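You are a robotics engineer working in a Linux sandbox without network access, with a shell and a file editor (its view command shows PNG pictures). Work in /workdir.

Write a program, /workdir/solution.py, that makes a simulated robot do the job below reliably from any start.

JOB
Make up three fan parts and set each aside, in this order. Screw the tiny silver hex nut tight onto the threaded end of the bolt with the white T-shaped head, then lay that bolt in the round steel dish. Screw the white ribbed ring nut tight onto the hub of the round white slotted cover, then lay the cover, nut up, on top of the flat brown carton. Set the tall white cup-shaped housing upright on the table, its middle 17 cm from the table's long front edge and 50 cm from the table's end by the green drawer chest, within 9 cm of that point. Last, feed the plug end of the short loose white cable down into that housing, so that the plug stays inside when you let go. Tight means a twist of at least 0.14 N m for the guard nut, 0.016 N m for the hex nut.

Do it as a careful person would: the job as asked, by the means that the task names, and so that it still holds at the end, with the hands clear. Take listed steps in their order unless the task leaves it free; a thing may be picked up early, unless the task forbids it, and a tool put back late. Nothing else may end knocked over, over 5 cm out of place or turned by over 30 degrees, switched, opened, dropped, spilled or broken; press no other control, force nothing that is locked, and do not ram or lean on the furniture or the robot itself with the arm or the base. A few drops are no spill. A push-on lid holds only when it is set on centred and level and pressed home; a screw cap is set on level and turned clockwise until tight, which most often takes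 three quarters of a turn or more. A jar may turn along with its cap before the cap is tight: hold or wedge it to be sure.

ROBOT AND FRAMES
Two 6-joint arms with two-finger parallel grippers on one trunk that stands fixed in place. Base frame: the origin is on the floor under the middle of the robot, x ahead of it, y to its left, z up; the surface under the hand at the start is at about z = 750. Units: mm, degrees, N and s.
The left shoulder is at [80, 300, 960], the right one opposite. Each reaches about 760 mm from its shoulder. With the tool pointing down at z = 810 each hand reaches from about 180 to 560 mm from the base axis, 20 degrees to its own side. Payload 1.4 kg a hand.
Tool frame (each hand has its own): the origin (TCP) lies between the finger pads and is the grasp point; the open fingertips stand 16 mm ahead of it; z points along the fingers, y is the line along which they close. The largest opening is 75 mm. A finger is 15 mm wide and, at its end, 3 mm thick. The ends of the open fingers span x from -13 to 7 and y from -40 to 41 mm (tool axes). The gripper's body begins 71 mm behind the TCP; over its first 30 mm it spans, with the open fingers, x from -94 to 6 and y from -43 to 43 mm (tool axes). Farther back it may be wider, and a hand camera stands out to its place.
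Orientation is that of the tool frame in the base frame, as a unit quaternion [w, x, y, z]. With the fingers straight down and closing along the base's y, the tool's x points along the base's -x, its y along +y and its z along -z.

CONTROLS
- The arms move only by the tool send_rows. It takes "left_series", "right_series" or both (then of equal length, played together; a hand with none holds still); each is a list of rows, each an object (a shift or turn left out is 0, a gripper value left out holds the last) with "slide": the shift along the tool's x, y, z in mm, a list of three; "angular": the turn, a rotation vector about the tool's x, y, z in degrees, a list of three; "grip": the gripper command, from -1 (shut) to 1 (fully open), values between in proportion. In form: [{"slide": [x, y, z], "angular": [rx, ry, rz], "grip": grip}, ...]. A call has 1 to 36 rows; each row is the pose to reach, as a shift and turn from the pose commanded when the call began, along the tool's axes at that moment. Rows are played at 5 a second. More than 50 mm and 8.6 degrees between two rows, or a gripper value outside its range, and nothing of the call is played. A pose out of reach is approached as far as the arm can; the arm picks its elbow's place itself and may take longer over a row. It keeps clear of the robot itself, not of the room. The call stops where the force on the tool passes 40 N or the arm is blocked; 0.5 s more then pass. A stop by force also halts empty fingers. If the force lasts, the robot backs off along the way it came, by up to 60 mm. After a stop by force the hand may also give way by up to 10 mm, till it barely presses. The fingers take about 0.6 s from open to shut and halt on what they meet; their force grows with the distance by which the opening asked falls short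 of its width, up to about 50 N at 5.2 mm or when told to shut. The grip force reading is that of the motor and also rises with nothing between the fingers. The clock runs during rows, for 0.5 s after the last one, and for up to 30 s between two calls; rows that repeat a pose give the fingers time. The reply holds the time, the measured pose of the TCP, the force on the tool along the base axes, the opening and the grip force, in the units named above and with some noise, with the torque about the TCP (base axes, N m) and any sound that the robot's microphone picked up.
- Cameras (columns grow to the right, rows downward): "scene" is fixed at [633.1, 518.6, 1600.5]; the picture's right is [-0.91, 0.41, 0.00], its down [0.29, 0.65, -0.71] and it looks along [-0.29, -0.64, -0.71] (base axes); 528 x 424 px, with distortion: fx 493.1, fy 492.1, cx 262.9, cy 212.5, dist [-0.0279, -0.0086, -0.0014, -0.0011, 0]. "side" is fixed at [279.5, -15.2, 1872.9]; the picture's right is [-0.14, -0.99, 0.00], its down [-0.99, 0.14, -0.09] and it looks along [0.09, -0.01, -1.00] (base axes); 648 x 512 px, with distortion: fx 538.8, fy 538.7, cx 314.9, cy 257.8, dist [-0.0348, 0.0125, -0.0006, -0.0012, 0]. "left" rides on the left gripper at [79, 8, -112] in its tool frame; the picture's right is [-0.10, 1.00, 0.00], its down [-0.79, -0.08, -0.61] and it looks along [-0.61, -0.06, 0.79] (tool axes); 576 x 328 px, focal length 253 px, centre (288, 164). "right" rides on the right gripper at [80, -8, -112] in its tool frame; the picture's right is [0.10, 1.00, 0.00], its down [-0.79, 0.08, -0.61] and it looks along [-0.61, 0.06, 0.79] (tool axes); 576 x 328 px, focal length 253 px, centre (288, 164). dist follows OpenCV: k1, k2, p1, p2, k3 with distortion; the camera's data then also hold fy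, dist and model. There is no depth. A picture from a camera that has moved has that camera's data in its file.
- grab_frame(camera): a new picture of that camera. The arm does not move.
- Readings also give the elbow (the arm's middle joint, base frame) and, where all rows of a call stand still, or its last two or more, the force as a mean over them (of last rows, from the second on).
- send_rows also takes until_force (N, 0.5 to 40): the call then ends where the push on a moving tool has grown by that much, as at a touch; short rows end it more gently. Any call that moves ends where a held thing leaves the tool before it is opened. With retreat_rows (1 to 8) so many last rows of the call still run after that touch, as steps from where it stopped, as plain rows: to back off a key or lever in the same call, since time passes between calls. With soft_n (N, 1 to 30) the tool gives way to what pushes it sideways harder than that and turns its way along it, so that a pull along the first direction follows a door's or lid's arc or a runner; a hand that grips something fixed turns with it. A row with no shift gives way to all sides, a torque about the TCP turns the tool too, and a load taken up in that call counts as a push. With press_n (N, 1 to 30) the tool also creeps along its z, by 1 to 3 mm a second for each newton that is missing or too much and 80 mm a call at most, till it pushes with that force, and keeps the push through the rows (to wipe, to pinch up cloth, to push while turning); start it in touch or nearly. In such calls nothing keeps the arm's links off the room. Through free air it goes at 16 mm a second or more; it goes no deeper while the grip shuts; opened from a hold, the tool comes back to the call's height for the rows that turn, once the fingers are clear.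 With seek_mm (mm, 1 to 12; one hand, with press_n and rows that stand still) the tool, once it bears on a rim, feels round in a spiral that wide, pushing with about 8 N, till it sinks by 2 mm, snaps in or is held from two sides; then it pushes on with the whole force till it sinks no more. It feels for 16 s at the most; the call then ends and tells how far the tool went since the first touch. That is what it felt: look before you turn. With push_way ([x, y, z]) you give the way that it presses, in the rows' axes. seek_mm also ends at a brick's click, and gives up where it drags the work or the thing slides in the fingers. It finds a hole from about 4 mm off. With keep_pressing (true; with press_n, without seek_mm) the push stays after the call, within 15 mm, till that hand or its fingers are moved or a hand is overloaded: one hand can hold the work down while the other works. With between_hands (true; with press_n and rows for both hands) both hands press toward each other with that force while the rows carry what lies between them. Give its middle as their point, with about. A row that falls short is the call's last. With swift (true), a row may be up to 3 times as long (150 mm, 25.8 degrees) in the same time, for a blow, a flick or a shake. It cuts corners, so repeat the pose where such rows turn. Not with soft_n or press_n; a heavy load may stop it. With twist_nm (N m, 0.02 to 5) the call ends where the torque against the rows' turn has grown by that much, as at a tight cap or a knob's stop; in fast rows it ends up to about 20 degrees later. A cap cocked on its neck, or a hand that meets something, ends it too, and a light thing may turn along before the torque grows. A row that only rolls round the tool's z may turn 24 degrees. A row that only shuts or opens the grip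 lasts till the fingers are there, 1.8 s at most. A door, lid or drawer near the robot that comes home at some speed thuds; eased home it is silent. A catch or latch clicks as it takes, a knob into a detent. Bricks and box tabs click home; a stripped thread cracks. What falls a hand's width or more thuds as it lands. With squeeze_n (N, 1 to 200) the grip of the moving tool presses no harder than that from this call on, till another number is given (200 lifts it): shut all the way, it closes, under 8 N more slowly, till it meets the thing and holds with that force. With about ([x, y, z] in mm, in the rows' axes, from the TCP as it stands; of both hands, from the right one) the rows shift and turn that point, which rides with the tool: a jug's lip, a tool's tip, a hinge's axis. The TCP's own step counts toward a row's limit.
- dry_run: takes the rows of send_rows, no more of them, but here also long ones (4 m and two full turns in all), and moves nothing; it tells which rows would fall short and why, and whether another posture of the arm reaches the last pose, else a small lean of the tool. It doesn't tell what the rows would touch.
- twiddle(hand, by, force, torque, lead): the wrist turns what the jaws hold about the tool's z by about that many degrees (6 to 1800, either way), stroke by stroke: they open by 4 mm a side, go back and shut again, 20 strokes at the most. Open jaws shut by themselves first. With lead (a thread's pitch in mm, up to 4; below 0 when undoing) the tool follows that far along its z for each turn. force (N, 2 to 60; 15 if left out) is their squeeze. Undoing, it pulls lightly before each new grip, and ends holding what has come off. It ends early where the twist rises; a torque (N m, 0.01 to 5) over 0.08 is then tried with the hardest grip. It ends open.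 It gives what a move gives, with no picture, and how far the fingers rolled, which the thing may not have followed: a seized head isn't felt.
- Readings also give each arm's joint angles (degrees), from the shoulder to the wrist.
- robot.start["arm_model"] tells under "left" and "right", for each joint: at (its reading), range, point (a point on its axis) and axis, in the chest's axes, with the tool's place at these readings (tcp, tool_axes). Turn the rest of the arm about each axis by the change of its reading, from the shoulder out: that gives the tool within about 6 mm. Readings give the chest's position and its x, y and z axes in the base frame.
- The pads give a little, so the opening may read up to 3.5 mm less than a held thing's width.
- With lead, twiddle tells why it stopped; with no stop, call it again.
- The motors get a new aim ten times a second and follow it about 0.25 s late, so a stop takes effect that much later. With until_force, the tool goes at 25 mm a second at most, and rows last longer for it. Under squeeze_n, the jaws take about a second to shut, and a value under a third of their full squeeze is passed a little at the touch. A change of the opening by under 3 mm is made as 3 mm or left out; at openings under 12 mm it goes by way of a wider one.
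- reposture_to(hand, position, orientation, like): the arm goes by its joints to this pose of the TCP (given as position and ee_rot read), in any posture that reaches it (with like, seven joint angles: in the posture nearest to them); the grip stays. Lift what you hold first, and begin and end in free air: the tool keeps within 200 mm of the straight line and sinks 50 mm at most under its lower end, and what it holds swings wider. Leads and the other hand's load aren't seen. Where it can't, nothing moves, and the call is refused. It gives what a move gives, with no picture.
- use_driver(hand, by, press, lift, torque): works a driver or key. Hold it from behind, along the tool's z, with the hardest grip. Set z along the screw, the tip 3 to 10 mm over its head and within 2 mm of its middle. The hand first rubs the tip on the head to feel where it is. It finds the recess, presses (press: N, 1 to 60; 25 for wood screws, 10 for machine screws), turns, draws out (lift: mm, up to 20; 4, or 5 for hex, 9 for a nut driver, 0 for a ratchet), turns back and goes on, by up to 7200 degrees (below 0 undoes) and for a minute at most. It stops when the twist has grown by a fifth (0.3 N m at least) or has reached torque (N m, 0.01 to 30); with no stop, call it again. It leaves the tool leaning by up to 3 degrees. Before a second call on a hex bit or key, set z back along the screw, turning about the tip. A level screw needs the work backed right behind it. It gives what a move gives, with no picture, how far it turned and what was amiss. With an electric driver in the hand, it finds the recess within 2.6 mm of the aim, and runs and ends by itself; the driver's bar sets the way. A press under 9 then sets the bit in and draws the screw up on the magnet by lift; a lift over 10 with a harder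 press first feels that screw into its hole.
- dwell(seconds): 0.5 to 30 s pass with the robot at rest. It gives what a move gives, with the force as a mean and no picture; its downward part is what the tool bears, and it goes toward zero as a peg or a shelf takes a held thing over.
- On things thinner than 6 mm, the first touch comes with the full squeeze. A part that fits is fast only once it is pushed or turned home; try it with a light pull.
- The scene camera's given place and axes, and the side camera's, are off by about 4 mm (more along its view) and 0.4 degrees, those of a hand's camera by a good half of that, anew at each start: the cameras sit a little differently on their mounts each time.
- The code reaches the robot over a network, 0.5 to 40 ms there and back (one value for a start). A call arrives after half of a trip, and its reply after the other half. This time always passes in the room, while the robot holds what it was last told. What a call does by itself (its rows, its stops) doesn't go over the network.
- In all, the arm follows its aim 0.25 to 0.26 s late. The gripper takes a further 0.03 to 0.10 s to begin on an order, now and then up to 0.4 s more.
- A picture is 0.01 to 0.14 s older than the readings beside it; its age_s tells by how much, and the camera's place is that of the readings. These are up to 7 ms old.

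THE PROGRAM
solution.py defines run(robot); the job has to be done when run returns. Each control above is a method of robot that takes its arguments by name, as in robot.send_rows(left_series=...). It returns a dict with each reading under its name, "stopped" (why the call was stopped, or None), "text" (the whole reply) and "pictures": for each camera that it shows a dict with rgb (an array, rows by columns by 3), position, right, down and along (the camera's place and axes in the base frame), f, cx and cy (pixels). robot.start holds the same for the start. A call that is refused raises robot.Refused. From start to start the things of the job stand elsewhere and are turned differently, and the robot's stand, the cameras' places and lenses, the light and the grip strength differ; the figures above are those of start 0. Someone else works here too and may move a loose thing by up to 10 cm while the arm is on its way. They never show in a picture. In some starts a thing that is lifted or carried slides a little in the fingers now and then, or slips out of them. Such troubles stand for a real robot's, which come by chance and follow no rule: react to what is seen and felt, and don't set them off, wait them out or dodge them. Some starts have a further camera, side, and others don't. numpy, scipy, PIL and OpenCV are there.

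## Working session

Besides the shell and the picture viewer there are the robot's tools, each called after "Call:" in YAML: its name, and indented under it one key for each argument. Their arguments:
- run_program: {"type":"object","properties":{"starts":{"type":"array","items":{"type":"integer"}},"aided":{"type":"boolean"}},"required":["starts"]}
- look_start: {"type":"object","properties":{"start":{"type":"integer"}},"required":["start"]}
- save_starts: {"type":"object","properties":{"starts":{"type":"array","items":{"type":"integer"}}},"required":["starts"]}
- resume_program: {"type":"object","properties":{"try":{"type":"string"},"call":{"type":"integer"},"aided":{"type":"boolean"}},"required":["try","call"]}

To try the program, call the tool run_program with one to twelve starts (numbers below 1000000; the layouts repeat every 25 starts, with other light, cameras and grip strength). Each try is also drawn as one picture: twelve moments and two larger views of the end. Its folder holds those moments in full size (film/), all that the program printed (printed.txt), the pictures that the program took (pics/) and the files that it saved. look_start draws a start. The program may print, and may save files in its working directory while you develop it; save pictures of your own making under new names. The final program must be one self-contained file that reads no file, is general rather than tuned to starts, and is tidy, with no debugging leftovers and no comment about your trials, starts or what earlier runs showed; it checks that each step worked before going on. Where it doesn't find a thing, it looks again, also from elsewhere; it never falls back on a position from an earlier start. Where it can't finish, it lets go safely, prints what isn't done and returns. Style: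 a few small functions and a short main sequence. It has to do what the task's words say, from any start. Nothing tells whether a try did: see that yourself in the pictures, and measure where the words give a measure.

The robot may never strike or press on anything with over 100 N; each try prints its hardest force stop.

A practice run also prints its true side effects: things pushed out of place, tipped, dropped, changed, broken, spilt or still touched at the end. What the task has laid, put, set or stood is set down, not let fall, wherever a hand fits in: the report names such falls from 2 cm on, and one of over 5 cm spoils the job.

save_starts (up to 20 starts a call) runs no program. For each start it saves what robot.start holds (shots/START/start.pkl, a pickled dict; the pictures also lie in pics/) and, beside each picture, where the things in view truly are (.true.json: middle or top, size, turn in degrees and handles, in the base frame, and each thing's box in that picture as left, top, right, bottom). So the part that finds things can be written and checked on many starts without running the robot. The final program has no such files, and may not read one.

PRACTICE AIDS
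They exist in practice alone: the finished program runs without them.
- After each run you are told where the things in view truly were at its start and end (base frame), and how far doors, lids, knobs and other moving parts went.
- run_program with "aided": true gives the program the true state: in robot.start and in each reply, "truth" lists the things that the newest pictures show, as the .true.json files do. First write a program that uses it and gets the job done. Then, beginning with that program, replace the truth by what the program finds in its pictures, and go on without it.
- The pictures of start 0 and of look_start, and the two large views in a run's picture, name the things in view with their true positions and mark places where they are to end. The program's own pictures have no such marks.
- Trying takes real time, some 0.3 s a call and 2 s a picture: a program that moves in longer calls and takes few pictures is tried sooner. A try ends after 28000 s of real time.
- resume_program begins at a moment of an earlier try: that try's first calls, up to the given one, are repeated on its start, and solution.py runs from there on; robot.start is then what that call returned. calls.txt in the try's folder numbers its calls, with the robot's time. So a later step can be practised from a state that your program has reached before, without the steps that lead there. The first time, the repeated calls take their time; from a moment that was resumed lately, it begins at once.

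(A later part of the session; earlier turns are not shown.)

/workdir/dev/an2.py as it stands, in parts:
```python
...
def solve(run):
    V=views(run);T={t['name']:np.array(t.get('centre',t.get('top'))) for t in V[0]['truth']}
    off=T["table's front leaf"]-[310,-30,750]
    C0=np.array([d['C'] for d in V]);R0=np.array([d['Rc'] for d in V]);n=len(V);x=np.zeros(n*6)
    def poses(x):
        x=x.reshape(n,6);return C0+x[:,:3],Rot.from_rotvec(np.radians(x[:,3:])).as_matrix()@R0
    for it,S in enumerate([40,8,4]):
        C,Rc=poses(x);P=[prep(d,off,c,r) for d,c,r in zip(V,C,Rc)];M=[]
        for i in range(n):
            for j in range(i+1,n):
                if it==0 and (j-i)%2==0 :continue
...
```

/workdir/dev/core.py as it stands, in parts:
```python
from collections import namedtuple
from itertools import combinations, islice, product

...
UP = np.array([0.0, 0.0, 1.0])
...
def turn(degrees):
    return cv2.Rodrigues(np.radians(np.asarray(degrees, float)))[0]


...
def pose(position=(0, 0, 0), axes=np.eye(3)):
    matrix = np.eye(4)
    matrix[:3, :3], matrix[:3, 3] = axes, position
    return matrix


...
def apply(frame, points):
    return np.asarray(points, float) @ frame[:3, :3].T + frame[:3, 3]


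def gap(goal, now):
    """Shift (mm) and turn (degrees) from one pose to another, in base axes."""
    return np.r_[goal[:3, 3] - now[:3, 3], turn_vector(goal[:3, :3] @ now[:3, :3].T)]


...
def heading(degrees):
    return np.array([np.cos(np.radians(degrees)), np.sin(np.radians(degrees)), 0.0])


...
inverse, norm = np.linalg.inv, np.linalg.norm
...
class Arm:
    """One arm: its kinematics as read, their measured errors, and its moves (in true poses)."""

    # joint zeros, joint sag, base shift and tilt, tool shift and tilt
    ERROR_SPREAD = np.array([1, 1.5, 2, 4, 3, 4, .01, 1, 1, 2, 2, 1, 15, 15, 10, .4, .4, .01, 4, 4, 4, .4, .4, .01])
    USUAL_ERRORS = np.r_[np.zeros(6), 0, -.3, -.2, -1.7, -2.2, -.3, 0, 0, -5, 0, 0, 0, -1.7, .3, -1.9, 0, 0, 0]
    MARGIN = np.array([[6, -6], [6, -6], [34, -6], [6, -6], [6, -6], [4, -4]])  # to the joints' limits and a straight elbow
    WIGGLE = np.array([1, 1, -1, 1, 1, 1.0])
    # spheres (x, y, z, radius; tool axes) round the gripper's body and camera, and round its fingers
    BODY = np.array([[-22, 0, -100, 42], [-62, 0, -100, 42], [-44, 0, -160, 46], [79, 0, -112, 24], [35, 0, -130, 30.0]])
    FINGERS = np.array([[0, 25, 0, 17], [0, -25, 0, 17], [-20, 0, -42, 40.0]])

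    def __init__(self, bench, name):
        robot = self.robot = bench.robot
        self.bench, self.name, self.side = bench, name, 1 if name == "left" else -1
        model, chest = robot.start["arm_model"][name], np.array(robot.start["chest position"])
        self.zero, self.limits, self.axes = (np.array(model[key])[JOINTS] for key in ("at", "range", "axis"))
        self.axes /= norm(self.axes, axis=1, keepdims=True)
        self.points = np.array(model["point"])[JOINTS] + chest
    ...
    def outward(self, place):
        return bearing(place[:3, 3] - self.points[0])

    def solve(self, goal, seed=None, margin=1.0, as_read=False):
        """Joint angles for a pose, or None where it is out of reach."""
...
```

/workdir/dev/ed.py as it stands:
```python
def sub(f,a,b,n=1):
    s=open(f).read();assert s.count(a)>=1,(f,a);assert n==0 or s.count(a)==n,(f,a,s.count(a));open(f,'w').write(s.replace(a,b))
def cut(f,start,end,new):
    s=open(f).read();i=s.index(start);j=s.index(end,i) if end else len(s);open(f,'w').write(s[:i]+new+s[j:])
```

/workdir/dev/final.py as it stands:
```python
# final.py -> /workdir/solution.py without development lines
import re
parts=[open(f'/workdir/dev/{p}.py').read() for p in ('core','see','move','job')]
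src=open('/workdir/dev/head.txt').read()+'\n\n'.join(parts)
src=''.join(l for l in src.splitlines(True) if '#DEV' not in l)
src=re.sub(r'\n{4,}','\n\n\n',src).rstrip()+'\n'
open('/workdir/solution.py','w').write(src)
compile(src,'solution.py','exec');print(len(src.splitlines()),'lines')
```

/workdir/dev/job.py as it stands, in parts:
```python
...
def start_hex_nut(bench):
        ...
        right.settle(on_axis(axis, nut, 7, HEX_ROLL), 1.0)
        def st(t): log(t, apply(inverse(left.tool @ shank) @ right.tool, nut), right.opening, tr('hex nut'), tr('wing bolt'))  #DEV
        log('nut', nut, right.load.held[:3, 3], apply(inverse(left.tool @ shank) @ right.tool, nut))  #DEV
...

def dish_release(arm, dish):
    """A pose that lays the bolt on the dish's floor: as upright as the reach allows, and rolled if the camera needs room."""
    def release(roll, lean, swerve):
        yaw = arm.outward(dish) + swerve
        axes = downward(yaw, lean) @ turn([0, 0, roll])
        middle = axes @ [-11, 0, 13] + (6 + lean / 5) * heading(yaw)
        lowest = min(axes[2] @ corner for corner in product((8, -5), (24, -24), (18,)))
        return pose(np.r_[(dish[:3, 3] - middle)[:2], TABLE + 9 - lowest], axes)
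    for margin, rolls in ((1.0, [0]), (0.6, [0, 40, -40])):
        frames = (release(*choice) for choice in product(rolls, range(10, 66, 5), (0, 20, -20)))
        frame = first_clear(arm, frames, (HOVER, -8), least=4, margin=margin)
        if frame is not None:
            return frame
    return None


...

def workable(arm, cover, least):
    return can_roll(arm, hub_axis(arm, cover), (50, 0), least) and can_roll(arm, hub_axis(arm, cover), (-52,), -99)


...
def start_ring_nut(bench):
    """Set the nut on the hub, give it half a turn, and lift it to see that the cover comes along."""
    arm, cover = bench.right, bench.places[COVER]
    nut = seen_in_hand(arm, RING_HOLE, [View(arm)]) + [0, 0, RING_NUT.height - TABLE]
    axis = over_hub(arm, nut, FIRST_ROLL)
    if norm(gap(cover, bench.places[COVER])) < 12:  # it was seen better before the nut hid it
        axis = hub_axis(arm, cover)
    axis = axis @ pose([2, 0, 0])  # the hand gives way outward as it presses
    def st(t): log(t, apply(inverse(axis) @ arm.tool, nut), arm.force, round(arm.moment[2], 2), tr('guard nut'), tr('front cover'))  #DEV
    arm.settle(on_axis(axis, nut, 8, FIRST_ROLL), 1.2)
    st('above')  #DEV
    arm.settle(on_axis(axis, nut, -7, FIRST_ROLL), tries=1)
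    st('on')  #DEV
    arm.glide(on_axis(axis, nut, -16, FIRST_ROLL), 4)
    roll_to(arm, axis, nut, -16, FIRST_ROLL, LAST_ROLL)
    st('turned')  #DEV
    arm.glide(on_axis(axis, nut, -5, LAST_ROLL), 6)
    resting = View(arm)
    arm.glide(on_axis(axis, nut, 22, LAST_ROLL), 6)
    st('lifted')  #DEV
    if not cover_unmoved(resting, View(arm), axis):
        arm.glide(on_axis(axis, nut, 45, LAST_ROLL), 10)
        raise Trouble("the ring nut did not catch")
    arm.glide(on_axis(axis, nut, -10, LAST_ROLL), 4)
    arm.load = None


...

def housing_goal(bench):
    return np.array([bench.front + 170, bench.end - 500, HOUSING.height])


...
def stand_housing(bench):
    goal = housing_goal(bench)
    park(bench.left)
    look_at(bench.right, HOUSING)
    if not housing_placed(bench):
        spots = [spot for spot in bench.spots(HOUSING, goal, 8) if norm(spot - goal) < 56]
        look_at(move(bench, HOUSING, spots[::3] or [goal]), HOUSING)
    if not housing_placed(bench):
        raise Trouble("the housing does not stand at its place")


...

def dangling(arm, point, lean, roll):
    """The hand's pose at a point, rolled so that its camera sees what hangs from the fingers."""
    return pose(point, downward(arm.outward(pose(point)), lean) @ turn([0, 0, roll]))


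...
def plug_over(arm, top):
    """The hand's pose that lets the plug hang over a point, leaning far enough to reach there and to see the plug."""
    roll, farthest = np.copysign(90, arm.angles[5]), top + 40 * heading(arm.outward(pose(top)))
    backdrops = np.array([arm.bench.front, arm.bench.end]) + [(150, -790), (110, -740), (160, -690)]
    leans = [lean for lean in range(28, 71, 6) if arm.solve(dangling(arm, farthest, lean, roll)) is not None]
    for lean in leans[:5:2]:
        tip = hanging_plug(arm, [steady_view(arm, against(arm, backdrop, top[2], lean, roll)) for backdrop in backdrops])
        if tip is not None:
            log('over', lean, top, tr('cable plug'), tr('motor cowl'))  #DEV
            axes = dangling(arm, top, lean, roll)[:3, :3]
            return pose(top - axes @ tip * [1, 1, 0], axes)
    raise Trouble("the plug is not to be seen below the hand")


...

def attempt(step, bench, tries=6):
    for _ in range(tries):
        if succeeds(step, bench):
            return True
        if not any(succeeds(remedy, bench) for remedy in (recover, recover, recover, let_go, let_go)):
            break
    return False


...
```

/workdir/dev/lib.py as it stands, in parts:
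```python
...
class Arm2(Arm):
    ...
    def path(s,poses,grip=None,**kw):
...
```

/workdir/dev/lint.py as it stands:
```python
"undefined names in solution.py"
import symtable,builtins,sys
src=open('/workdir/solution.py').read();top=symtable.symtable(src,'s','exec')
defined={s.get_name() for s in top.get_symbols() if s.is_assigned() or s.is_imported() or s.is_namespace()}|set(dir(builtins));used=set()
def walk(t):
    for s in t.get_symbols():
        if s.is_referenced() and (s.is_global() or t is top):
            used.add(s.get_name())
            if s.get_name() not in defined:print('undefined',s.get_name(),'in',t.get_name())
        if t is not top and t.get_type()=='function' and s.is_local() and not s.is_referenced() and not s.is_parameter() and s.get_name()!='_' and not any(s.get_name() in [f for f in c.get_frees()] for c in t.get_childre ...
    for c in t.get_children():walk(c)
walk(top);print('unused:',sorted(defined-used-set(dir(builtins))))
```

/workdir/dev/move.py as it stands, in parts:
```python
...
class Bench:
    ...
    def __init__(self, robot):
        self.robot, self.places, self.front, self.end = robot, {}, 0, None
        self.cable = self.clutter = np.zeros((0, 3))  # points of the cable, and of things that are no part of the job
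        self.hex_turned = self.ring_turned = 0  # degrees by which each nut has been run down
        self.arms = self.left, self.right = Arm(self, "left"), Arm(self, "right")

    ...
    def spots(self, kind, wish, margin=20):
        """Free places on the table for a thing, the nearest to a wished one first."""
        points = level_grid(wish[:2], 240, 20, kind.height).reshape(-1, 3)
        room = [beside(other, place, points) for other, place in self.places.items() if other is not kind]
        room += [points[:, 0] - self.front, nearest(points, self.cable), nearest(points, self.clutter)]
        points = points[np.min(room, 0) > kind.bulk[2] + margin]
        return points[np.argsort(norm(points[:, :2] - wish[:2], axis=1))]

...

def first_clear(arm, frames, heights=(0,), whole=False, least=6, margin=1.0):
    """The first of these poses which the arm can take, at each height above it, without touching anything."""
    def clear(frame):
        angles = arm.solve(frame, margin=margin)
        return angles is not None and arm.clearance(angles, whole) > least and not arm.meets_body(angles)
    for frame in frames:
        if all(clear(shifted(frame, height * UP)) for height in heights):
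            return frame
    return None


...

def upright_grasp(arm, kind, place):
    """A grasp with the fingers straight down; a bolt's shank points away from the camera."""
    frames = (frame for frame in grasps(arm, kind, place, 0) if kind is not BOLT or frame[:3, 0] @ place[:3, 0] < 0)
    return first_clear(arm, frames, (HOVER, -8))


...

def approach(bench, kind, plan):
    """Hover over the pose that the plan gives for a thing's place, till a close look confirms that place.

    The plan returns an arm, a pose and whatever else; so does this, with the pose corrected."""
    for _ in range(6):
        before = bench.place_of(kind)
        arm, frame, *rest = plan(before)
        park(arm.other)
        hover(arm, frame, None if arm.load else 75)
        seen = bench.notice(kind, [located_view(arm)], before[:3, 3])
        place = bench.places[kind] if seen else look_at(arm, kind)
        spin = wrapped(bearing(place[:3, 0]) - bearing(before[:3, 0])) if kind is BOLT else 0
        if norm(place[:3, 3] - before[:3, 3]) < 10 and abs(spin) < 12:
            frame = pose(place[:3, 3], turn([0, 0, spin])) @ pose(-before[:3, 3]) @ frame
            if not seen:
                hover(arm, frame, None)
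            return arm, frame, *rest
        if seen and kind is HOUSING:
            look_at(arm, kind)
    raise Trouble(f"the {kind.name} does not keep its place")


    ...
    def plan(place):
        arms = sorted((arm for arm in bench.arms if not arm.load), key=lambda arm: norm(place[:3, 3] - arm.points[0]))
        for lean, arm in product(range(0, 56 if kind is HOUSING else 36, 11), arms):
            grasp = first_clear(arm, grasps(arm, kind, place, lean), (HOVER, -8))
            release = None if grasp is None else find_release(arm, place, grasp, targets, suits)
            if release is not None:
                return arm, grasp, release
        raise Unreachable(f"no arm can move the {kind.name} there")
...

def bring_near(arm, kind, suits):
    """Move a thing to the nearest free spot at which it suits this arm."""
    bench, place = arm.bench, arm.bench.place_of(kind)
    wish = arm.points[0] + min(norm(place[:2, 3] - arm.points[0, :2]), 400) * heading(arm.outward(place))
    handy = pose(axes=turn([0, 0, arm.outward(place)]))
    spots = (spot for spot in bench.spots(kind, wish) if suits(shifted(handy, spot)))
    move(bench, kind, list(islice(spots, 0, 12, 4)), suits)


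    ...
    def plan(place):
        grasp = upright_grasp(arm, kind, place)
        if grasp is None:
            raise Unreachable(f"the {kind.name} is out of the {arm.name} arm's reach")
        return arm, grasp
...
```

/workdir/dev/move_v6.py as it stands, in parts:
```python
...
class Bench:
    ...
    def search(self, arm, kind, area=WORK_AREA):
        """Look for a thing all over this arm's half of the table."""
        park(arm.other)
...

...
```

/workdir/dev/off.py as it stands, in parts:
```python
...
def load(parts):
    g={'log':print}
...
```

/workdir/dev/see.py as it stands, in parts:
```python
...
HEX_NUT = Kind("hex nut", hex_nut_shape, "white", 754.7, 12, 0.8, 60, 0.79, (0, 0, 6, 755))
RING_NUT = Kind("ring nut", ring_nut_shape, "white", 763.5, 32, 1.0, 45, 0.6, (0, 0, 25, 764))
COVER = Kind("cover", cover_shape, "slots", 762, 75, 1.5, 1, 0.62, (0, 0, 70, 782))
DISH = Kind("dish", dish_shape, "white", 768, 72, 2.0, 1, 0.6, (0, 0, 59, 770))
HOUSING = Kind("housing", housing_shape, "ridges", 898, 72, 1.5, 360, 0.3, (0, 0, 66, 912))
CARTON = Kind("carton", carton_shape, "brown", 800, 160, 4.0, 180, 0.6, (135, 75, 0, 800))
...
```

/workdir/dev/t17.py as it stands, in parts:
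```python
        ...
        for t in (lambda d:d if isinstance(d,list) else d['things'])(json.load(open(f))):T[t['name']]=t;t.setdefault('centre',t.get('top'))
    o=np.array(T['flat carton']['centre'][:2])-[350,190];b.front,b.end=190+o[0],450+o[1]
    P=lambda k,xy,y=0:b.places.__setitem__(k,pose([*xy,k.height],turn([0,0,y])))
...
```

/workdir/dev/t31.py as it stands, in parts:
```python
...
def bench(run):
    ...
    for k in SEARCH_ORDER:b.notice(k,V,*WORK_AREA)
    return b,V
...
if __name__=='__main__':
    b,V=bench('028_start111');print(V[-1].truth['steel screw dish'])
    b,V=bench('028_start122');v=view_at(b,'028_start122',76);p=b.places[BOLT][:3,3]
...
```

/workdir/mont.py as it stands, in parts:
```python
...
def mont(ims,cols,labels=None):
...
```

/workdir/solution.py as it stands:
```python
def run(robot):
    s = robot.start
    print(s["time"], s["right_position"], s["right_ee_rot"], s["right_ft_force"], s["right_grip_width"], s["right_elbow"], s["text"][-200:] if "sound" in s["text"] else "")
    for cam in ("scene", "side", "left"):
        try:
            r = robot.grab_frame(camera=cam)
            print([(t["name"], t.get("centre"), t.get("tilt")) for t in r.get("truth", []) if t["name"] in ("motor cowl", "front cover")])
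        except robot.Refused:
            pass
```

```bash
cd /workdir/dev; cat > e_17.py <<'EOF'
from ed import *
sub('core.py','''    # spheres (x, y, z, radius; tool axes) round the gripper's body and camera, and round its fingers
    BODY = np.array([[-22, 0, -100, 42], [-62, 0, -100, 42], [-44, 0, -160, 46], [79, 0, -112, 24], [35, 0, -130, 30.0]])
''','''    # spheres (x, y, z, radius; tool axes) round the gripper's body, its corners and its camera, and round its fingers
    BODY = np.array([[-22, 0, -100, 42], [-62, 0, -100, 42], [-44, 0, -160, 46], [79, 0, -112, 24], [35, 0, -130, 30],
                     *product((-78, -10), (27, -27), [-90], [23.0])])
''')
sub('see.py','360, 0.3, (0, 0, 66, 912))','360, 0.3, (0, 0, 74, 912))')
sub('job.py','bench.spots(HOUSING, goal, 8)','bench.spots(HOUSING, goal, 0)')
sub('core.py','from itertools import combinations, islice, product','from itertools import combinations, cycle, islice, product')
sub('move.py','''        self.arms = self.left''','''        self.ring_offsets = cycle((2.5, 4.5, 0.5))  # how far inward of the hub one attempt after another aims the ring nut
        self.arms = self.left''')
sub('job.py','axis = axis @ pose([2, 0, 0])  #','axis = axis @ pose([next(bench.ring_offsets), 0, 0])  #')
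EOF
cat > t56.py <<'EOF'
"offline plan check over all layouts: t56.py parts"
from off import *
import json,glob
globals().update(load(sys.argv[1]));G=globals()
g=load(sys.argv[1]);g['log']=lambda *a:None
N={'wing bolt':'BOLT','front cover':'COVER','flat carton':'CARTON','motor cowl':'HOUSING'}
def lean(f): return round(np.degrees(np.arccos(-f[2,2])))
class Done(Exception): pass
def approach_(bench,kind,plan):
    r=plan(bench.places[kind]);raise Done(r)
g['approach']=approach_
def planned(f,*a):
    try: f(*a)
    except Done as d: return d.args[0]
    except g['Trouble'] as t: return None
for s in range(25):
    st=pickle.load(open(f'/workdir/shots/{s}/start.pkl','rb'));T={}
    for f in glob.glob(f'/workdir/shots/{s}/**/*.true.json',recursive=True):
        j=json.load(open(f));j=j if isinstance(j,list) else j.get('things',j.get('truth'))
        for t in j:T[t['name']]=t
    r=types.SimpleNamespace(start=st,dry_run=lambda **k:{'text':''});b=g['Bench'](r);L,R=b.arms
    leaf=np.array(T["table's front leaf"]['top'][:2]);b.front,b.end=leaf[0]-120,leaf[1]+480
    def put(k,name,off,yaw=0):
        t=T.get(name);p=leaf+off if t is None else t.get('centre',t.get('top'))[:2];b.places[g[k]]=pose([*p,g[k].height],turn([0,0,yaw if t is None else t['yaw']]))
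    put('BOLT','wing bolt',[0,71]);put('COVER','front cover',0);put('CARTON','flat carton',[40,220]);put('HOUSING','motor cowl',[236,-192],-150)
    put('DISH','steel screw dish',[260,30]);put('RING_NUT','guard nut',[80,-20]);put('HEX_NUT','hex nut',[0,-40])
    b.places[g['BOLT']]=b.places[g['BOLT']]@pose([0,14,0],turn([0,0,-90]));P=b.places;o=[s]
    o+=[''.join('y' if g['upright_grasp'](a,g[k],P[g[k]]) is not None else 'N' for a,k in((L,'BOLT'),(R,'HEX_NUT'),(R,'RING_NUT')))]
    del P[g['BOLT']],P[g['HEX_NUT']]
    d=[g['dish_release'](a,P[g['DISH']]) for a in(L,R)];o+=['dish',[None if f is None else lean(f) for f in d]]
    C=g['COVER']
    if not g['workable'](R,P[C],14):
        p=planned(g['bring_near'],R,C,lambda c:g['workable'](R,c,25))
        if p is None:o+=['NO COVER SPOT']
        else:
            new=p[2]@inverse(p[1])@P[C];o+=['moved',p[0].name[0],lean(p[1]),round(norm(gap(new,P[C])[:3]))];P[C]=new
            if g['upright_grasp'](R,g['RING_NUT'],P[g['RING_NUT']]) is None:o+=['RING N']
    del P[g['RING_NUT']]
    tg=[apply(P[g['CARTON']],[x,0,12]) for x in(0,-20,20,-40,40)];p=planned(g['move'],b,C,tg)
    o+=['carton',None if p is None else (p[0].name[0],lean(p[1]))];P[C]=pose(tg[0])
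    H=g['HOUSING'];goal=g['housing_goal'](b);sp=[x for x in b.spots(H,goal,74-H.bulk[2]) if norm(x-goal)<56]
    p=planned(g['move'],b,H,sp[::3] or[goal]);o+=['housing',len(sp),None if p is None else(p[0].name[0],lean(p[1]))]
    P[H]=pose(goal);top=goal+204*UP;zs=[]
    for roll in(90,-90):
        far=top+40*heading(R.outward(pose(top)));l=[l for l in range(28,71,6) if R.solve(g['dangling'](R,far,l,roll)) is not None][0];ax=g['dangling'](R,top,l,roll)[:3,:3]
        for sgn in(1,-1):
            f=g['first_clear'](R,(pose(np.r_[(top+sgn*12*ax[:,0])[:2],z],ax) for z in range(885,940,10)));zs.append(None if f is None else int(f[2,3]))
    print(*o,'low',zs,flush=True)
EOF
python3 t56.py core,see,move,job > old.txt 2>&1; python3 e_17.py; python3 t56.py core,see,move,job > new.txt 2>&1; paste -d'\n' old.txt new.txt | uniq | cut -c1-150
```

```text
0 yyy dish [25, 25] carton ('l', 22) housing 21 ('r', 11) low [885, 885, 885, 885]
1 yyy dish [20, 30] carton ('l', 22) housing 21 ('r', 22) low [885, 885, 885, 885]
2 yyy dish [35, 35] carton ('l', 22) housing 21 ('r', 22) low [885, 885, 885, 885]
3 yyN dish [35, 55] carton ('l', 0) housing 21 ('r', 44) low [895, 895, 895, 895]
3 yyN dish [35, 55] carton ('l', 0) housing 21 ('r', 44) low [905, 905, 905, 905]
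4 yyy dish [25, 25] carton ('r', 33) housing 21 ('r', 11) low [885, 885, 885, 885]
5 yyy dish [30, 40] carton ('l', 22) housing 21 ('r', 33) low [885, 885, 885, 885]
6 NyN dish [None, 45] carton ('r', 33) housing 21 ('r', 44) low [885, 885, 885, 885]
6 NyN dish [None, 45] carton ('r', 33) housing 21 ('r', 44) low [895, 895, 895, 895]
7 yyy dish [30, 20] carton ('r', 22) housing 21 ('r', 11) low [885, 885, 885, 885]
8 yyN dish [40, 45] carton ('l', 33) housing 21 ('r', 44) low [895, 895, 895, 895]
8 yyN dish [40, 45] carton ('l', 33) housing 21 ('r', 44) low [905, 905, 905, 905]
9 yyy dish [30, 40] carton ('l', 33) housing 21 ('r', 33) low [885, 885, 885, 885]
9 yyy dish [30, 40] moved r 0 20 carton ('l', 33) housing 21 ('r', 33) low [885, 885, 885, 885]
10 yyy dish [35, 35] carton ('r', 33) housing 21 ('r', 22) low [885, 885, 885, 885]
11 yyy dish [50, 50] carton ('l', 22) housing 21 ('r', 33) low [885, 885, 885, 885]
12 yyy dish [50, 40] moved r 0 29 carton ('r', 33) housing 21 ('r', 33) low [885, 885, 885, 885]
12 yyy dish [50, 40] moved r 0 49 carton ('r', 33) housing 21 ('r', 33) low [885, 885, 885, 885]
13 yyy dish [35, 35] carton ('r', 33) housing 21 ('r', 22) low [885, 885, 885, 885]
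14 yyN dish [25, 45] carton ('l', 11) housing 21 ('r', 33) low [885, 885, 885, 885]
14 yyN dish [25, 45] carton ('l', 11) housing 21 ('r', 33) low [895, 895, 895, 895]
15 yyy dish [45, 45] carton None housing 21 ('r', 33) low [885, 885, 885, 885]
16 yyN dish [35, 55] carton ('l', 22) housing 21 ('r', 44) low [895, 895, 895, 895]
16 yyN dish [35, 55] carton ('l', 22) housing 21 ('r', 44) low [905, 905, 905, 905]
17 yyy dish [20, 30] carton ('l', 11) housing 21 ('r', 22) low [885, 885, 885, 885]
18 yyy dish [40, 35] carton ('l', 33) housing 21 ('r', 33) low [885, 885, 885, 885]
19 yyy dish [30, 40] carton ('l', 22) housing 21 ('r', 33) low [885, 885, 885, 885]
19 yyy dish [30, 40] moved r 0 20 carton ('l', 22) housing 21 ('r', 33) low [885, 885, 885, 885]
20 yyN dish [25, 45] carton ('l', 22) housing 21 ('r', 33) low [885, 885, 885, 885]
20 yyN dish [25, 45] moved r 0 20 RING N carton ('l', 22) housing 21 ('r', 33) low [895, 895, 895, 895]
21 yyy dish [45, 45] moved r 0 43 carton ('l', 33) housing 21 ('r', 33) low [885, 885, 885, 885]
22 yyy dish [25, 25] carton ('r', 33) housing 21 ('r', 11) low [885, 885, 885, 885]
23 yyy dish [45, 45] carton None housing 21 ('r', 33) low [885, 885, 885, 885]
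24 yyy dish [30, 40] carton ('l', 22) housing 21 ('r', 33) low [885, 885, 885, 885]
```

```bash
cd /workdir/dev; cat > t57.py <<'EOF'
import glob,re,pickle,numpy as np,os
from scipy.spatial.transform import Rotation as Ro
for f in sorted(glob.glob('/workdir/runs/03[0-8]_*/out.txt')+glob.glob('/workdir/runs/029_*/out.txt')):
    if '032' in f or '033' in f: continue
    L=open(f).read().splitlines();rec=None;o=[]
    for i,l in enumerate(L):
        if 'holding cover' in l:
            if rec is None: rec=pickle.load(open(f[:-7]+'rec.pkl','rb'))[1]
            n=int(l[1:].split()[0]);k,d=rec[n-1][1:];h='left' if 'left_series' in k else 'right'
            w,x,y,z=d[h+'_ee_rot'];lean=np.degrees(np.arccos(-Ro.from_quat([x,y,z,w]).as_matrix()[2,2]))
            slip='left the tool' in L[i+1]
            o.append(f"{h[0]}{lean:.0f}/{float(l.split()[-1]):.0f}"+('!'+re.search(r'row (\d+)',L[i+1]).group(1)+f"@{int(L[i+1][1:].split()[0])-n}" if slip else ''))
    if o:print(f[14:27].rstrip('/')[-3:],*o,end=' | ')
EOF
python3 t57.py
```

```text
101 l24/46 | 117 l9/45 | 120 l26/44 | 122 r20/45 | 124 l15/46 | 103 l5/45!7@1 l5/45 | 106 r35/45 | 107 r3/45 | 118 l31/45 | 119 l29/46 | 136 l24/46 | 142 l9/46 | 125 r28/45 | 129 r22/44 | 130 r1/25 l26/44 | 134 l30/45 | 135 r35/46 | 146 r2/26!6@2 r2/26 r35/44!7@2 r35/45 | 153 l4/46 | 155 l25/44 | 156 r35/44!6@2 r35/45 | 157 r3/44 | 164 l10/44 | 152 r37/46 | 154 r22/44 | 158 l22/44 | 159 l30/46 | 160 l21/44 | 161 l24/44 | 162 r4/26 r37/45 | 165 r1/46 l3/44 | 166 l22/46 | 167 l9/46 | 168 l31/45 | 170 l26/45 | 177 l20/45 | 181 r34/44 | 184 l30/46 | 185 r35/46 | 204 r22/46 | 208 l22/46 | 209 l30/45 | 210 r35/46 | 211 l24/46 | 212 r4/26 r25/45!7@1 r26/44!5@1 r25/44!8@1 r25/44 | 229 r33/45 | 254 r22/44 | 
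```

```bash
cd /workdir/dev; python3 - <<'EOF'
from ed import *
sub('job.py','def attempt(step, bench, tries=6):','def attempt(step, bench, tries=8):')
EOF
python3 final.py && python3 lint.py; cp ../solution.py final_v2.py
```

```text
1633 lines
unused local grip in play
unused local errors in cameras
unused local along in centre_line
unused local farthest in plug_over
unused: ['run']
```

Call:
run_program:
  starts: [213,214,215,216,219,220,221,223]

```text
start 213: the program ran to its end; ended at 1084 s after 476 calls; force stops 0; side effects: none; picture: runs/040_start213/film.png
truly, at the start (base frame, mm): wing bolt middle [360.0, 41.0, 755.0], turned 0.0 degrees; steel screw dish top [620.0, 0.0, 751.0], turned -90.0 degrees; front cover middle [361.0, -186.0, 765.0], turned 157.0 degrees; flat carton middle [400.0, 190.0, 775.0], turned 0.0 degrees; motor cowl middle [596.0, -222.0, 831.0], turned -150.0 degrees; table's front leaf top [360.0, -30.0, 750.0], turned -90.0 degrees; cable plug middle [420.0, -360.0, 753.0], turned 52.0 degrees; pliers middle [351.0, 362.0, 758.0], turned 0.0 degrees; white cable middle [472.0, -276.0, 752.0]; insulating tape middle [540.0, 310.0, 759.0], turned -90.0 degrees; crank wheel middle [359.0, -532.0, 785.0], turned to 0.0 degrees (shut 0.0, open 360.0); hex nut middle [360.0, -70.0, 753.0], turned -90.0 degrees; paint brush middle [610.0, 405.0, 757.0], turned 7.0 degrees; guard nut middle [440.0, -50.0, 757.0], turned -90.0 degrees; fan motor middle [363.0, -573.0, 789.0], turned -90.0 degrees; fan propeller middle [764.0, 248.0, 776.0], turned -50.0 degrees
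truly, at the end (base frame, mm): wing bolt middle [616.0, -1.0, 757.0], turned 55.0 degrees; steel screw dish top [620.0, 0.0, 751.0], turned -90.0 degrees; front cover middle [391.0, 192.0, 814.0], turned 146.0 degrees; flat carton middle [400.0, 190.0, 775.0], turned 0.0 degrees; motor cowl middle [406.0, -57.0, 831.0], turned -121.0 degrees; table's front leaf top [360.0, -30.0, 750.0], turned -90.0 degrees; cable plug middle [407.0, -70.0, 771.0], turned -172.0 degrees; pliers middle [351.0, 362.0, 758.0], turned 0.0 degrees; crank wheel middle [359.0, -532.0, 785.0], turned to 0.0 degrees (shut 0.0, open 360.0); fan motor middle [363.0, -573.0, 789.0], turned -90.0 degrees; white motor lead middle [330.0, -604.0, 762.0]; yellow motor lead middle [328.0, -603.0, 758.0]; red motor lead middle [338.0, -606.0, 758.0]; blue motor lead middle [330.0, -609.0, 754.0]; guard nut middle [396.0, 189.0, 827.0], turned -178.0 degrees; motor shaft middle [400.0, -684.0, 789.0], turned to -0.1 degrees (shut 0.0, open 360.0)
truly, parts that move: crank wheel turns from 0 (shut) to 360 (open) degrees: 0 at the start, 0 to 0 on the way, 0 at the end; motor shaft turns from 0 (shut) to 360 (open) degrees: -0.1 at the start, -0.1 to -0.1 on the way, -0.1 at the end
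The job is done.

start 214: the program ran to its end; ended at 1283 s after 554 calls; force stops 0; side effects: none; picture: runs/040_start214/film.png
truly, at the start (base frame, mm): wing bolt middle [360.0, 141.0, 755.0], turned 0.0 degrees; steel screw dish top [620.0, 100.0, 751.0], turned -90.0 degrees; front cover middle [390.0, -73.0, 765.0], turned -5.0 degrees; flat carton middle [400.0, 290.0, 775.0], turned 0.0 degrees; motor cowl middle [596.0, -122.0, 831.0], turned -150.0 degrees; table's front leaf top [360.0, 70.0, 750.0], turned -90.0 degrees; cable plug middle [279.0, -210.0, 753.0], turned 116.0 degrees; crank wheel middle [359.0, -432.0, 785.0], turned to 0.0 degrees (shut 0.0, open 360.0); fan motor middle [363.0, -473.0, 789.0], turned -90.0 degrees; pliers middle [351.0, 462.0, 758.0], turned 0.0 degrees; insulating tape middle [540.0, 410.0, 759.0], turned -90.0 degrees; white motor lead middle [330.0, -504.0, 762.0]; yellow motor lead middle [328.0, -503.0, 758.0]; white cable middle [226.0, -129.0, 743.0]; guard nut middle [440.0, 50.0, 757.0], turned -90.0 degrees; swing knob middle [667.0, -389.0, 758.0], turned -113.0 degrees
truly, at the end (base frame, mm): wing bolt middle [614.0, 103.0, 758.0], turned 71.0 degrees; steel screw dish top [620.0, 100.0, 751.0], turned -90.0 degrees; front cover middle [396.0, 289.0, 814.0], turned 4.0 degrees; flat carton middle [400.0, 290.0, 775.0], turned 0.0 degrees; motor cowl middle [407.0, 37.0, 831.0], turned -127.0 degrees; table's front leaf top [360.0, 70.0, 750.0], turned -90.0 degrees; cable plug middle [413.0, 23.0, 774.0], turned -139.0 degrees; crank wheel middle [359.0, -432.0, 785.0], turned to 0.0 degrees (shut 0.0, open 360.0); white motor lead middle [330.0, -504.0, 762.0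]; pliers middle [351.0, 462.0, 758.0], turned 0.0 degrees; yellow motor lead middle [328.0, -503.0, 758.0]; blue motor lead middle [330.0, -509.0, 754.0]; fan motor middle [363.0, -473.0, 789.0], turned -90.0 degrees; guard nut middle [391.0, 289.0, 827.0], turned -119.0 degrees; motor shaft middle [400.0, -584.0, 789.0], turned to -0.1 degrees (shut 0.0, open 360.0); insulating tape middle [540.0, 410.0, 759.0], turned -90.0 degrees
truly, parts that move: crank wheel turns from 0 (shut) to 360 (open) degrees: 0 at the start, 0 to 0 on the way, 0 at the end; motor shaft turns from 0 (shut) to 360 (open) degrees: -0.1 at the start, -0.1 to -0.1 on the way, -0.1 at the end
fit_ring_nut: the ring nut did not catch
The job is done.

start 215: the program ran to its end; ended at 1079 s after 470 calls; force stops 0; side effects: none; picture: runs/040_start215/film.png
truly, at the start (base frame, mm): wing bolt middle [410.0, 41.0, 755.0], turned 0.0 degrees; steel screw dish top [670.0, 0.0, 751.0], turned -90.0 degrees; front cover middle [439.0, -209.0, 765.0], turned -58.0 degrees; flat carton middle [450.0, 190.0, 775.0], turned 0.0 degrees; motor cowl middle [646.0, -222.0, 831.0], turned -150.0 degrees; table's front leaf top [410.0, -30.0, 750.0], turned -90.0 degrees; cable plug middle [393.0, -361.0, 753.0], turned 102.0 degrees; white cable middle [362.0, -268.0, 752.0]; pliers middle [401.0, 362.0, 758.0], turned 0.0 degrees; insulating tape middle [590.0, 310.0, 759.0], turned -90.0 degrees; crank wheel middle [409.0, -532.0, 785.0], turned to 0.0 degrees (shut 0.0, open 360.0); hex nut middle [410.0, -70.0, 753.0], turned -90.0 degrees; guard nut middle [490.0, -50.0, 757.0], turned -90.0 degrees; fan motor middle [413.0, -573.0, 789.0], turned -90.0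 degrees; paint brush middle [660.0, 405.0, 757.0], turned 7.0 degrees; white motor lead middle [380.0, -604.0, 762.0]
truly, at the end (base frame, mm): wing bolt middle [672.0, -3.0, 758.0], turned 67.0 degrees; steel screw dish top [670.0, 0.0, 751.0], turned -90.0 degrees; front cover middle [395.0, 181.0, 814.0], turned -92.0 degrees; flat carton middle [450.0, 190.0, 775.0], turned 0.0 degrees; motor cowl middle [458.0, -61.0, 831.0], turned -135.0 degrees; table's front leaf top [410.0, -30.0, 750.0], turned -90.0 degrees; cable plug middle [460.0, -77.0, 773.0], turned -172.0 degrees; crank wheel middle [409.0, -532.0, 785.0], turned to 0.0 degrees (shut 0.0, open 360.0); pliers middle [401.0, 362.0, 758.0], turned 0.0 degrees; white motor lead middle [380.0, -604.0, 762.0]; yellow motor lead middle [378.0, -603.0, 758.0]; fan motor middle [413.0, -573.0, 789.0], turned -90.0 degrees; guard nut middle [395.0, 186.0, 827.0], turned -20.0 degrees; motor shaft middle [450.0, -684.0, 789.0], turned to -0.1 degrees (shut 0.0, open 360.0); white cable middle [419.0, -79.0, 856.0]; insulating tape middle [590.0, 310.0, 759.0], turned -90.0 degrees
truly, parts that move: crank wheel turns from 0 (shut) to 360 (open) degrees: 0 at the start, 0 to 0 on the way, 0 at the end; motor shaft turns from 0 (shut) to 360 (open) degrees: -0.1 at the start, -0.1 to -0.1 on the way, -0.1 at the end
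The job is done.

start 216: the program ran to its end; ended at 1103 s after 484 calls; force stops 0; side effects: none; picture: runs/040_start216/film.png
truly, at the start (base frame, mm): wing bolt middle [410.0, 141.0, 755.0], turned 0.0 degrees; steel screw dish top [670.0, 100.0, 751.0], turned -90.0 degrees; front cover middle [387.0, -105.0, 765.0], turned 59.0 degrees; flat carton middle [450.0, 290.0, 775.0], turned 0.0 degrees; motor cowl middle [646.0, -122.0, 831.0], turned -150.0 degrees; table's front leaf top [410.0, 70.0, 750.0], turned -90.0 degrees; cable plug middle [443.0, -277.0, 753.0], turned 27.0 degrees; crank wheel middle [409.0, -432.0, 785.0], turned to 0.0 degrees (shut 0.0, open 360.0); pliers middle [401.0, 462.0, 758.0], turned 0.0 degrees; white cable middle [525.0, -222.0, 752.0]; fan motor middle [413.0, -473.0, 789.0], turned -90.0 degrees; white motor lead middle [380.0, -504.0, 762.0]; yellow motor lead middle [378.0, -503.0, 758.0]; red motor lead middle [388.0, -506.0, 758.0]; blue motor lead middle [380.0, -509.0, 754.0]; insulating tape middle [590.0, 410.0, 759.0], turned -90.0 degrees
truly, at the end (base frame, mm): wing bolt middle [663.0, 100.0, 758.0], turned 73.0 degrees; steel screw dish top [670.0, 100.0, 751.0], turned -90.0 degrees; front cover middle [439.0, 294.0, 815.0], turned 63.0 degrees; flat carton middle [450.0, 290.0, 775.0], turned 0.0 degrees; motor cowl middle [460.0, 38.0, 831.0], turned -132.0 degrees; table's front leaf top [410.0, 70.0, 750.0], turned -90.0 degrees; cable plug middle [457.0, 55.0, 774.0], turned -27.0 degrees; crank wheel middle [409.0, -432.0, 785.0], turned to 0.0 degrees (shut 0.0, open 360.0); white motor lead middle [380.0, -504.0, 762.0]; yellow motor lead middle [378.0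, -503.0, 758.0]; pliers middle [401.0, 462.0, 758.0], turned 0.0 degrees; blue motor lead middle [380.0, -509.0, 754.0]; fan motor middle [413.0, -473.0, 789.0], turned -90.0 degrees; guard nut middle [436.0, 289.0, 828.0], turned 140.0 degrees; motor shaft middle [450.0, -584.0, 789.0], turned to -0.1 degrees (shut 0.0, open 360.0); insulating tape middle [590.0, 410.0, 759.0], turned -90.0 degrees
truly, parts that move: crank wheel turns from 0 (shut) to 360 (open) degrees: 0 at the start, 0 to 0 on the way, 0 at the end; motor shaft turns from 0 (shut) to 360 (open) degrees: -0.1 at the start, -0.1 to -0.1 on the way, -0.1 at the end
The job is done.

start 219: the program ran to its end; ended at 1140 s after 498 calls; force stops 0; side effects: none; picture: runs/040_start219/film.png
truly, at the start (base frame, mm): wing bolt middle [360.0, 91.0, 755.0], turned 0.0 degrees; steel screw dish top [620.0, 50.0, 751.0], turned -90.0 degrees; front cover middle [408.0, -130.0, 765.0], turned 92.0 degrees; flat carton middle [400.0, 240.0, 775.0], turned 0.0 degrees; motor cowl middle [596.0, -172.0, 831.0], turned -150.0 degrees; table's front leaf top [360.0, 20.0, 750.0], turned -90.0 degrees; cable plug middle [468.0, -284.0, 753.0], turned -118.0 degrees; white cable middle [432.0, -376.0, 752.0]; pliers middle [351.0, 412.0, 758.0], turned 0.0 degrees; insulating tape middle [540.0, 360.0, 759.0], turned -90.0 degrees; crank wheel middle [359.0, -482.0, 785.0], turned to 0.0 degrees (shut 0.0, open 360.0); fan motor middle [363.0, -523.0, 789.0], turned -90.0 degrees; paint brush middle [610.0, 455.0, 757.0], turned 7.0 degrees; hex nut middle [360.0, -20.0, 753.0], turned -90.0 degrees; swing knob middle [667.0, -439.0, 758.0], turned -113.0 degrees; guard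 nut middle [440.0, 0.0, 757.0], turned -90.0 degrees
truly, at the end (base frame, mm): wing bolt middle [614.0, 54.0, 758.0], turned 68.0 degrees; steel screw dish top [620.0, 50.0, 751.0], turned -90.0 degrees; front cover middle [433.0, 214.0, 815.0], turned 70.0 degrees; flat carton middle [448.0, 213.0, 775.0], turned 0.0 degrees; motor cowl middle [411.0, -10.0, 831.0], turned -107.0 degrees; table's front leaf top [360.0, 20.0, 750.0], turned -90.0 degrees; cable plug middle [417.0, -15.0, 772.0], turned -157.0 degrees; crank wheel middle [359.0, -482.0, 785.0], turned to 0.0 degrees (shut 0.0, open 360.0); pliers middle [351.0, 412.0, 758.0], turned 0.0 degrees; white motor lead middle [330.0, -554.0, 762.0]; yellow motor lead middle [328.0, -553.0, 758.0]; blue motor lead middle [330.0, -559.0, 754.0]; fan motor middle [363.0, -523.0, 789.0], turned -90.0 degrees; motor shaft middle [400.0, -634.0, 789.0], turned to -0.1 degrees (shut 0.0, open 360.0); guard nut middle [431.0, 209.0, 828.0], turned 173.0 degrees; insulating tape middle [540.0, 360.0, 759.0], turned -90.0 degrees
truly, parts that move: crank wheel turns from 0 (shut) to 360 (open) degrees: 0 at the start, 0 to 0 on the way, 0 at the end; motor shaft turns from 0 (shut) to 360 (open) degrees: -0.1 at the start, -0.1 to -0.1 on the way, -0.1 at the end
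The job is done.

start 220: the program ran to its end; ended at 1185 s after 522 calls; force stops 0; side effects: none; picture: runs/040_start220/film.png
truly, at the start (base frame, mm): wing bolt middle [360.0, 141.0, 755.0], turned 0.0 degrees; steel screw dish top [620.0, 100.0, 751.0], turned -90.0 degrees; front cover middle [407.0, -111.0, 765.0], turned 83.0 degrees; flat carton middle [400.0, 290.0, 775.0], turned 0.0 degrees; motor cowl middle [596.0, -122.0, 831.0], turned -150.0 degrees; table's front leaf top [360.0, 70.0, 750.0], turned -90.0 degrees; cable plug middle [342.0, -291.0, 753.0], turned 32.0 degrees; white cable middle [419.0, -229.0, 752.0]; crank wheel middle [359.0, -432.0, 785.0], turned to 0.0 degrees (shut 0.0, open 360.0); fan motor middle [363.0, -473.0, 789.0], turned -90.0 degrees; pliers middle [351.0, 462.0, 758.0], turned 0.0 degrees; insulating tape middle [540.0, 410.0, 759.0], turned -90.0 degrees; white motor lead middle [330.0, -504.0, 762.0]; yellow motor lead middle [328.0, -503.0, 758.0]; guard nut middle [440.0, 50.0, 757.0], turned -90.0 degrees; motor shaft middle [400.0, -584.0, 789.0], turned to -0.1 degrees (shut 0.0, open 360.0)
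truly, at the end (base frame, mm): wing bolt middle [611.0, 101.0, 758.0], turned 69.0 degrees; steel screw dish top [620.0, 100.0, 751.0], turned -90.0 degrees; front cover middle [397.0, 288.0, 814.0], turned 2.0 degrees; flat carton middle [400.0, 290.0, 775.0], turned 0.0 degrees; motor cowl middle [414.0, 34.0, 831.0], turned -130.0 degrees; table's front leaf top [360.0, 70.0, 750.0], turned -90.0 degrees; cable plug middle [413.0, 33.0, 775.0], turned 79.0 degrees; crank wheel middle [359.0, -432.0, 785.0], turned to 0.0 degrees (shut 0.0, open 360.0); pliers middle [351.0, 462.0, 758.0], turned 0.0 degrees; white motor lead middle [330.0, -504.0, 762.0]; yellow motor lead middle [328.0, -503.0, 758.0]; fan motor middle [363.0, -473.0, 789.0], turned -90.0 degrees; blue motor lead middle [330.0, -509.0, 754.0]; guard nut middle [392.0, 288.0, 827.0], turned -106.0 degrees; motor shaft middle [400.0, -584.0, 789.0], turned to -0.1 degrees (shut 0.0, open 360.0); insulating tape middle [540.0, 410.0, 759.0], turned -90.0 degrees
truly, parts that move: crank wheel turns from 0 (shut) to 360 (open) degrees: 0 at the start, 0 to 0 on the way, 0 at the end; motor shaft turns from 0 (shut) to 360 (open) degrees: -0.1 at the start, -0.1 to -0.1 on the way, -0.1 at the end
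The job is done.

start 221: the program ran to its end; ended at 1204 s after 520 calls; force stops 0; side effects: none; picture: runs/040_start221/film.png
truly, at the start (base frame, mm): wing bolt middle [410.0, 41.0, 755.0], turned 0.0 degrees; steel screw dish top [670.0, 0.0, 751.0], turned -90.0 degrees; front cover middle [479.0, -155.0, 765.0], turned 179.0 degrees; flat carton middle [450.0, 190.0, 775.0], turned 0.0 degrees; motor cowl middle [646.0, -222.0, 831.0], turned -150.0 degrees; table's front leaf top [410.0, -30.0, 750.0], turned -90.0 degrees; cable plug middle [395.0, -384.0, 753.0], turned -94.0 degrees; pliers middle [401.0, 362.0, 758.0], turned 0.0 degrees; white cable middle [399.0, -482.0, 752.0]; insulating tape middle [590.0, 310.0, 759.0], turned -90.0 degrees; crank wheel middle [409.0, -532.0, 785.0], turned to 0.0 degrees (shut 0.0, open 360.0); hex nut middle [410.0, -70.0, 753.0], turned -90.0 degrees; guard nut middle [490.0, -50.0, 757.0], turned -90.0 degrees; fan motor middle [413.0, -573.0, 789.0], turned -90.0 degrees; paint brush middle [660.0, 405.0, 757.0], turned 7.0 degrees; swing knob middle [717.0, -489.0, 758.0], turned -113.0 degrees
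truly, at the end (base frame, mm): wing bolt middle [670.0, 2.0, 757.0], turned 67.0 degrees; steel screw dish top [670.0, 0.0, 751.0], turned -90.0 degrees; front cover middle [410.0, 192.0, 815.0], turned 123.0 degrees; flat carton middle [450.0, 191.0, 775.0], turned 0.0 degrees; motor cowl middle [445.0, -59.0, 831.0], turned -156.0 degrees; table's front leaf top [410.0, -30.0, 750.0], turned -90.0 degrees; cable plug middle [460.0, -62.0, 769.0], turned 63.0 degrees; pliers middle [401.0, 362.0, 758.0], turned 0.0 degrees; crank wheel middle [409.0, -532.0, 785.0], turned to 0.0 degrees (shut 0.0, open 360.0); fan motor middle [413.0, -573.0, 789.0], turned -90.0 degrees; guard nut middle [413.0, 187.0, 828.0], turned -160.0 degrees; insulating tape middle [590.0, 310.0, 759.0], turned -90.0 degrees
truly, parts that move: crank wheel turns from 0 (shut) to 360 (open) degrees: 0 at the start, 0 to 0 on the way, 0 at the end; motor shaft turns from 0 (shut) to 360 (open) degrees: -0.1 at the start, -0.1 to -0.1 on the way, -0.1 at the end
The job is done.

start 223: the program ran to its end; ended at 1408 s after 598 calls; force stops 0; side effects: none; picture: runs/040_start223/film.png
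truly, at the start (base frame, mm): wing bolt middle [410.0, 41.0, 755.0], turned 0.0 degrees; steel screw dish top [670.0, 0.0, 751.0], turned -90.0 degrees; front cover middle [381.0, -221.0, 765.0], turned -151.0 degrees; flat carton middle [450.0, 190.0, 775.0], turned 0.0 degrees; motor cowl middle [646.0, -222.0, 831.0], turned -150.0 degrees; table's front leaf top [410.0, -30.0, 750.0], turned -90.0 degrees; cable plug middle [448.0, -332.0, 753.0], turned 4.0 degrees; pliers middle [401.0, 362.0, 758.0], turned 0.0 degrees; white cable middle [544.0, -315.0, 752.0]; insulating tape middle [590.0, 310.0, 759.0], turned -90.0 degrees; crank wheel middle [409.0, -532.0, 785.0], turned to 0.0 degrees (shut 0.0, open 360.0); hex nut middle [410.0, -70.0, 753.0], turned -90.0 degrees; guard nut middle [490.0, -50.0, 757.0], turned -90.0 degrees; fan motor middle [413.0, -573.0, 789.0], turned -90.0 degrees; paint brush middle [660.0, 405.0, 757.0], turned 7.0 degrees; white motor lead middle [380.0, -604.0, 762.0]
truly, at the end (base frame, mm): wing bolt middle [665.0, 1.0, 758.0], turned 67.0 degrees; steel screw dish top [670.0, 0.0, 751.0], turned -90.0 degrees; front cover middle [398.0, 180.0, 813.0], turned -156.0 degrees; flat carton middle [450.0, 190.0, 775.0], turned 0.0 degrees; motor cowl middle [456.0, -63.0, 831.0], turned -139.0 degrees; table's front leaf top [410.0, -30.0, 750.0], turned -90.0 degrees; cable plug middle [457.0, -44.0, 774.0], turned 37.0 degrees; pliers middle [401.0, 362.0, 758.0], turned 0.0 degrees; crank wheel middle [409.0, -532.0, 785.0], turned to 0.0 degrees (shut 0.0, open 360.0); white motor lead middle [380.0, -604.0, 762.0]; yellow motor lead middle [378.0, -603.0, 758.0]; red motor lead middle [388.0, -606.0, 758.0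]; blue motor lead middle [380.0, -609.0, 754.0]; fan motor middle [413.0, -573.0, 789.0], turned -90.0 degrees; guard nut middle [402.0, 182.0, 826.0], turned -74.0 degrees; motor shaft middle [450.0, -684.0, 789.0], turned to -0.1 degrees (shut 0.0, open 360.0)
truly, parts that move: crank wheel turns from 0 (shut) to 360 (open) degrees: 0 at the start, 0 to 0 on the way, 0 at the end; motor shaft turns from 0 (shut) to 360 (open) degrees: -0.1 at the start, -0.1 to -0.1 on the way, -0.1 at the end
fit_ring_nut: the ring nut did not catch
fit_ring_nut: the ring nut did not catch
fit_ring_nut: the ring nut did not catch
The job is done.
```

```bash
cd /workdir/dev; cmp ../solution.py final_v2.py && echo same
python3 - <<'EOF'
import cv2,glob,sys
sys.path.append('/workdir');from mont import mont
ims=[];lab=[]
for d in sorted(glob.glob('/workdir/runs/040_*')):
    f=sorted(glob.glob(d+'/film/*.png'))[-1];im=cv2.imread(f);ims.append(cv2.resize(im,(440,round(440*im.shape[0]/im.shape[1])),interpolation=cv2.INTER_AREA));lab.append(d[-3:])
cv2.imwrite('/workdir/v/a.png',mont(ims,4,lab))
EOF
awk '$2>700 && $2<1010 && /grab/{printf "%s:%s ", $1,$2}' ../runs/040_start223/calls.txt
```

```text
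same
290:706.3 292:710.7 294:716.1 305:741.9 307:747.4 316:773.6 318:775.6 332:808.7 334:813.4 336:818.3 344:835.8 346:841.3 355:867.7 357:869.7 371:902.7 373:907.2 375:911.9 386:937.6 388:943.2 397:969.8 399:971.8 413:1005.2 
```

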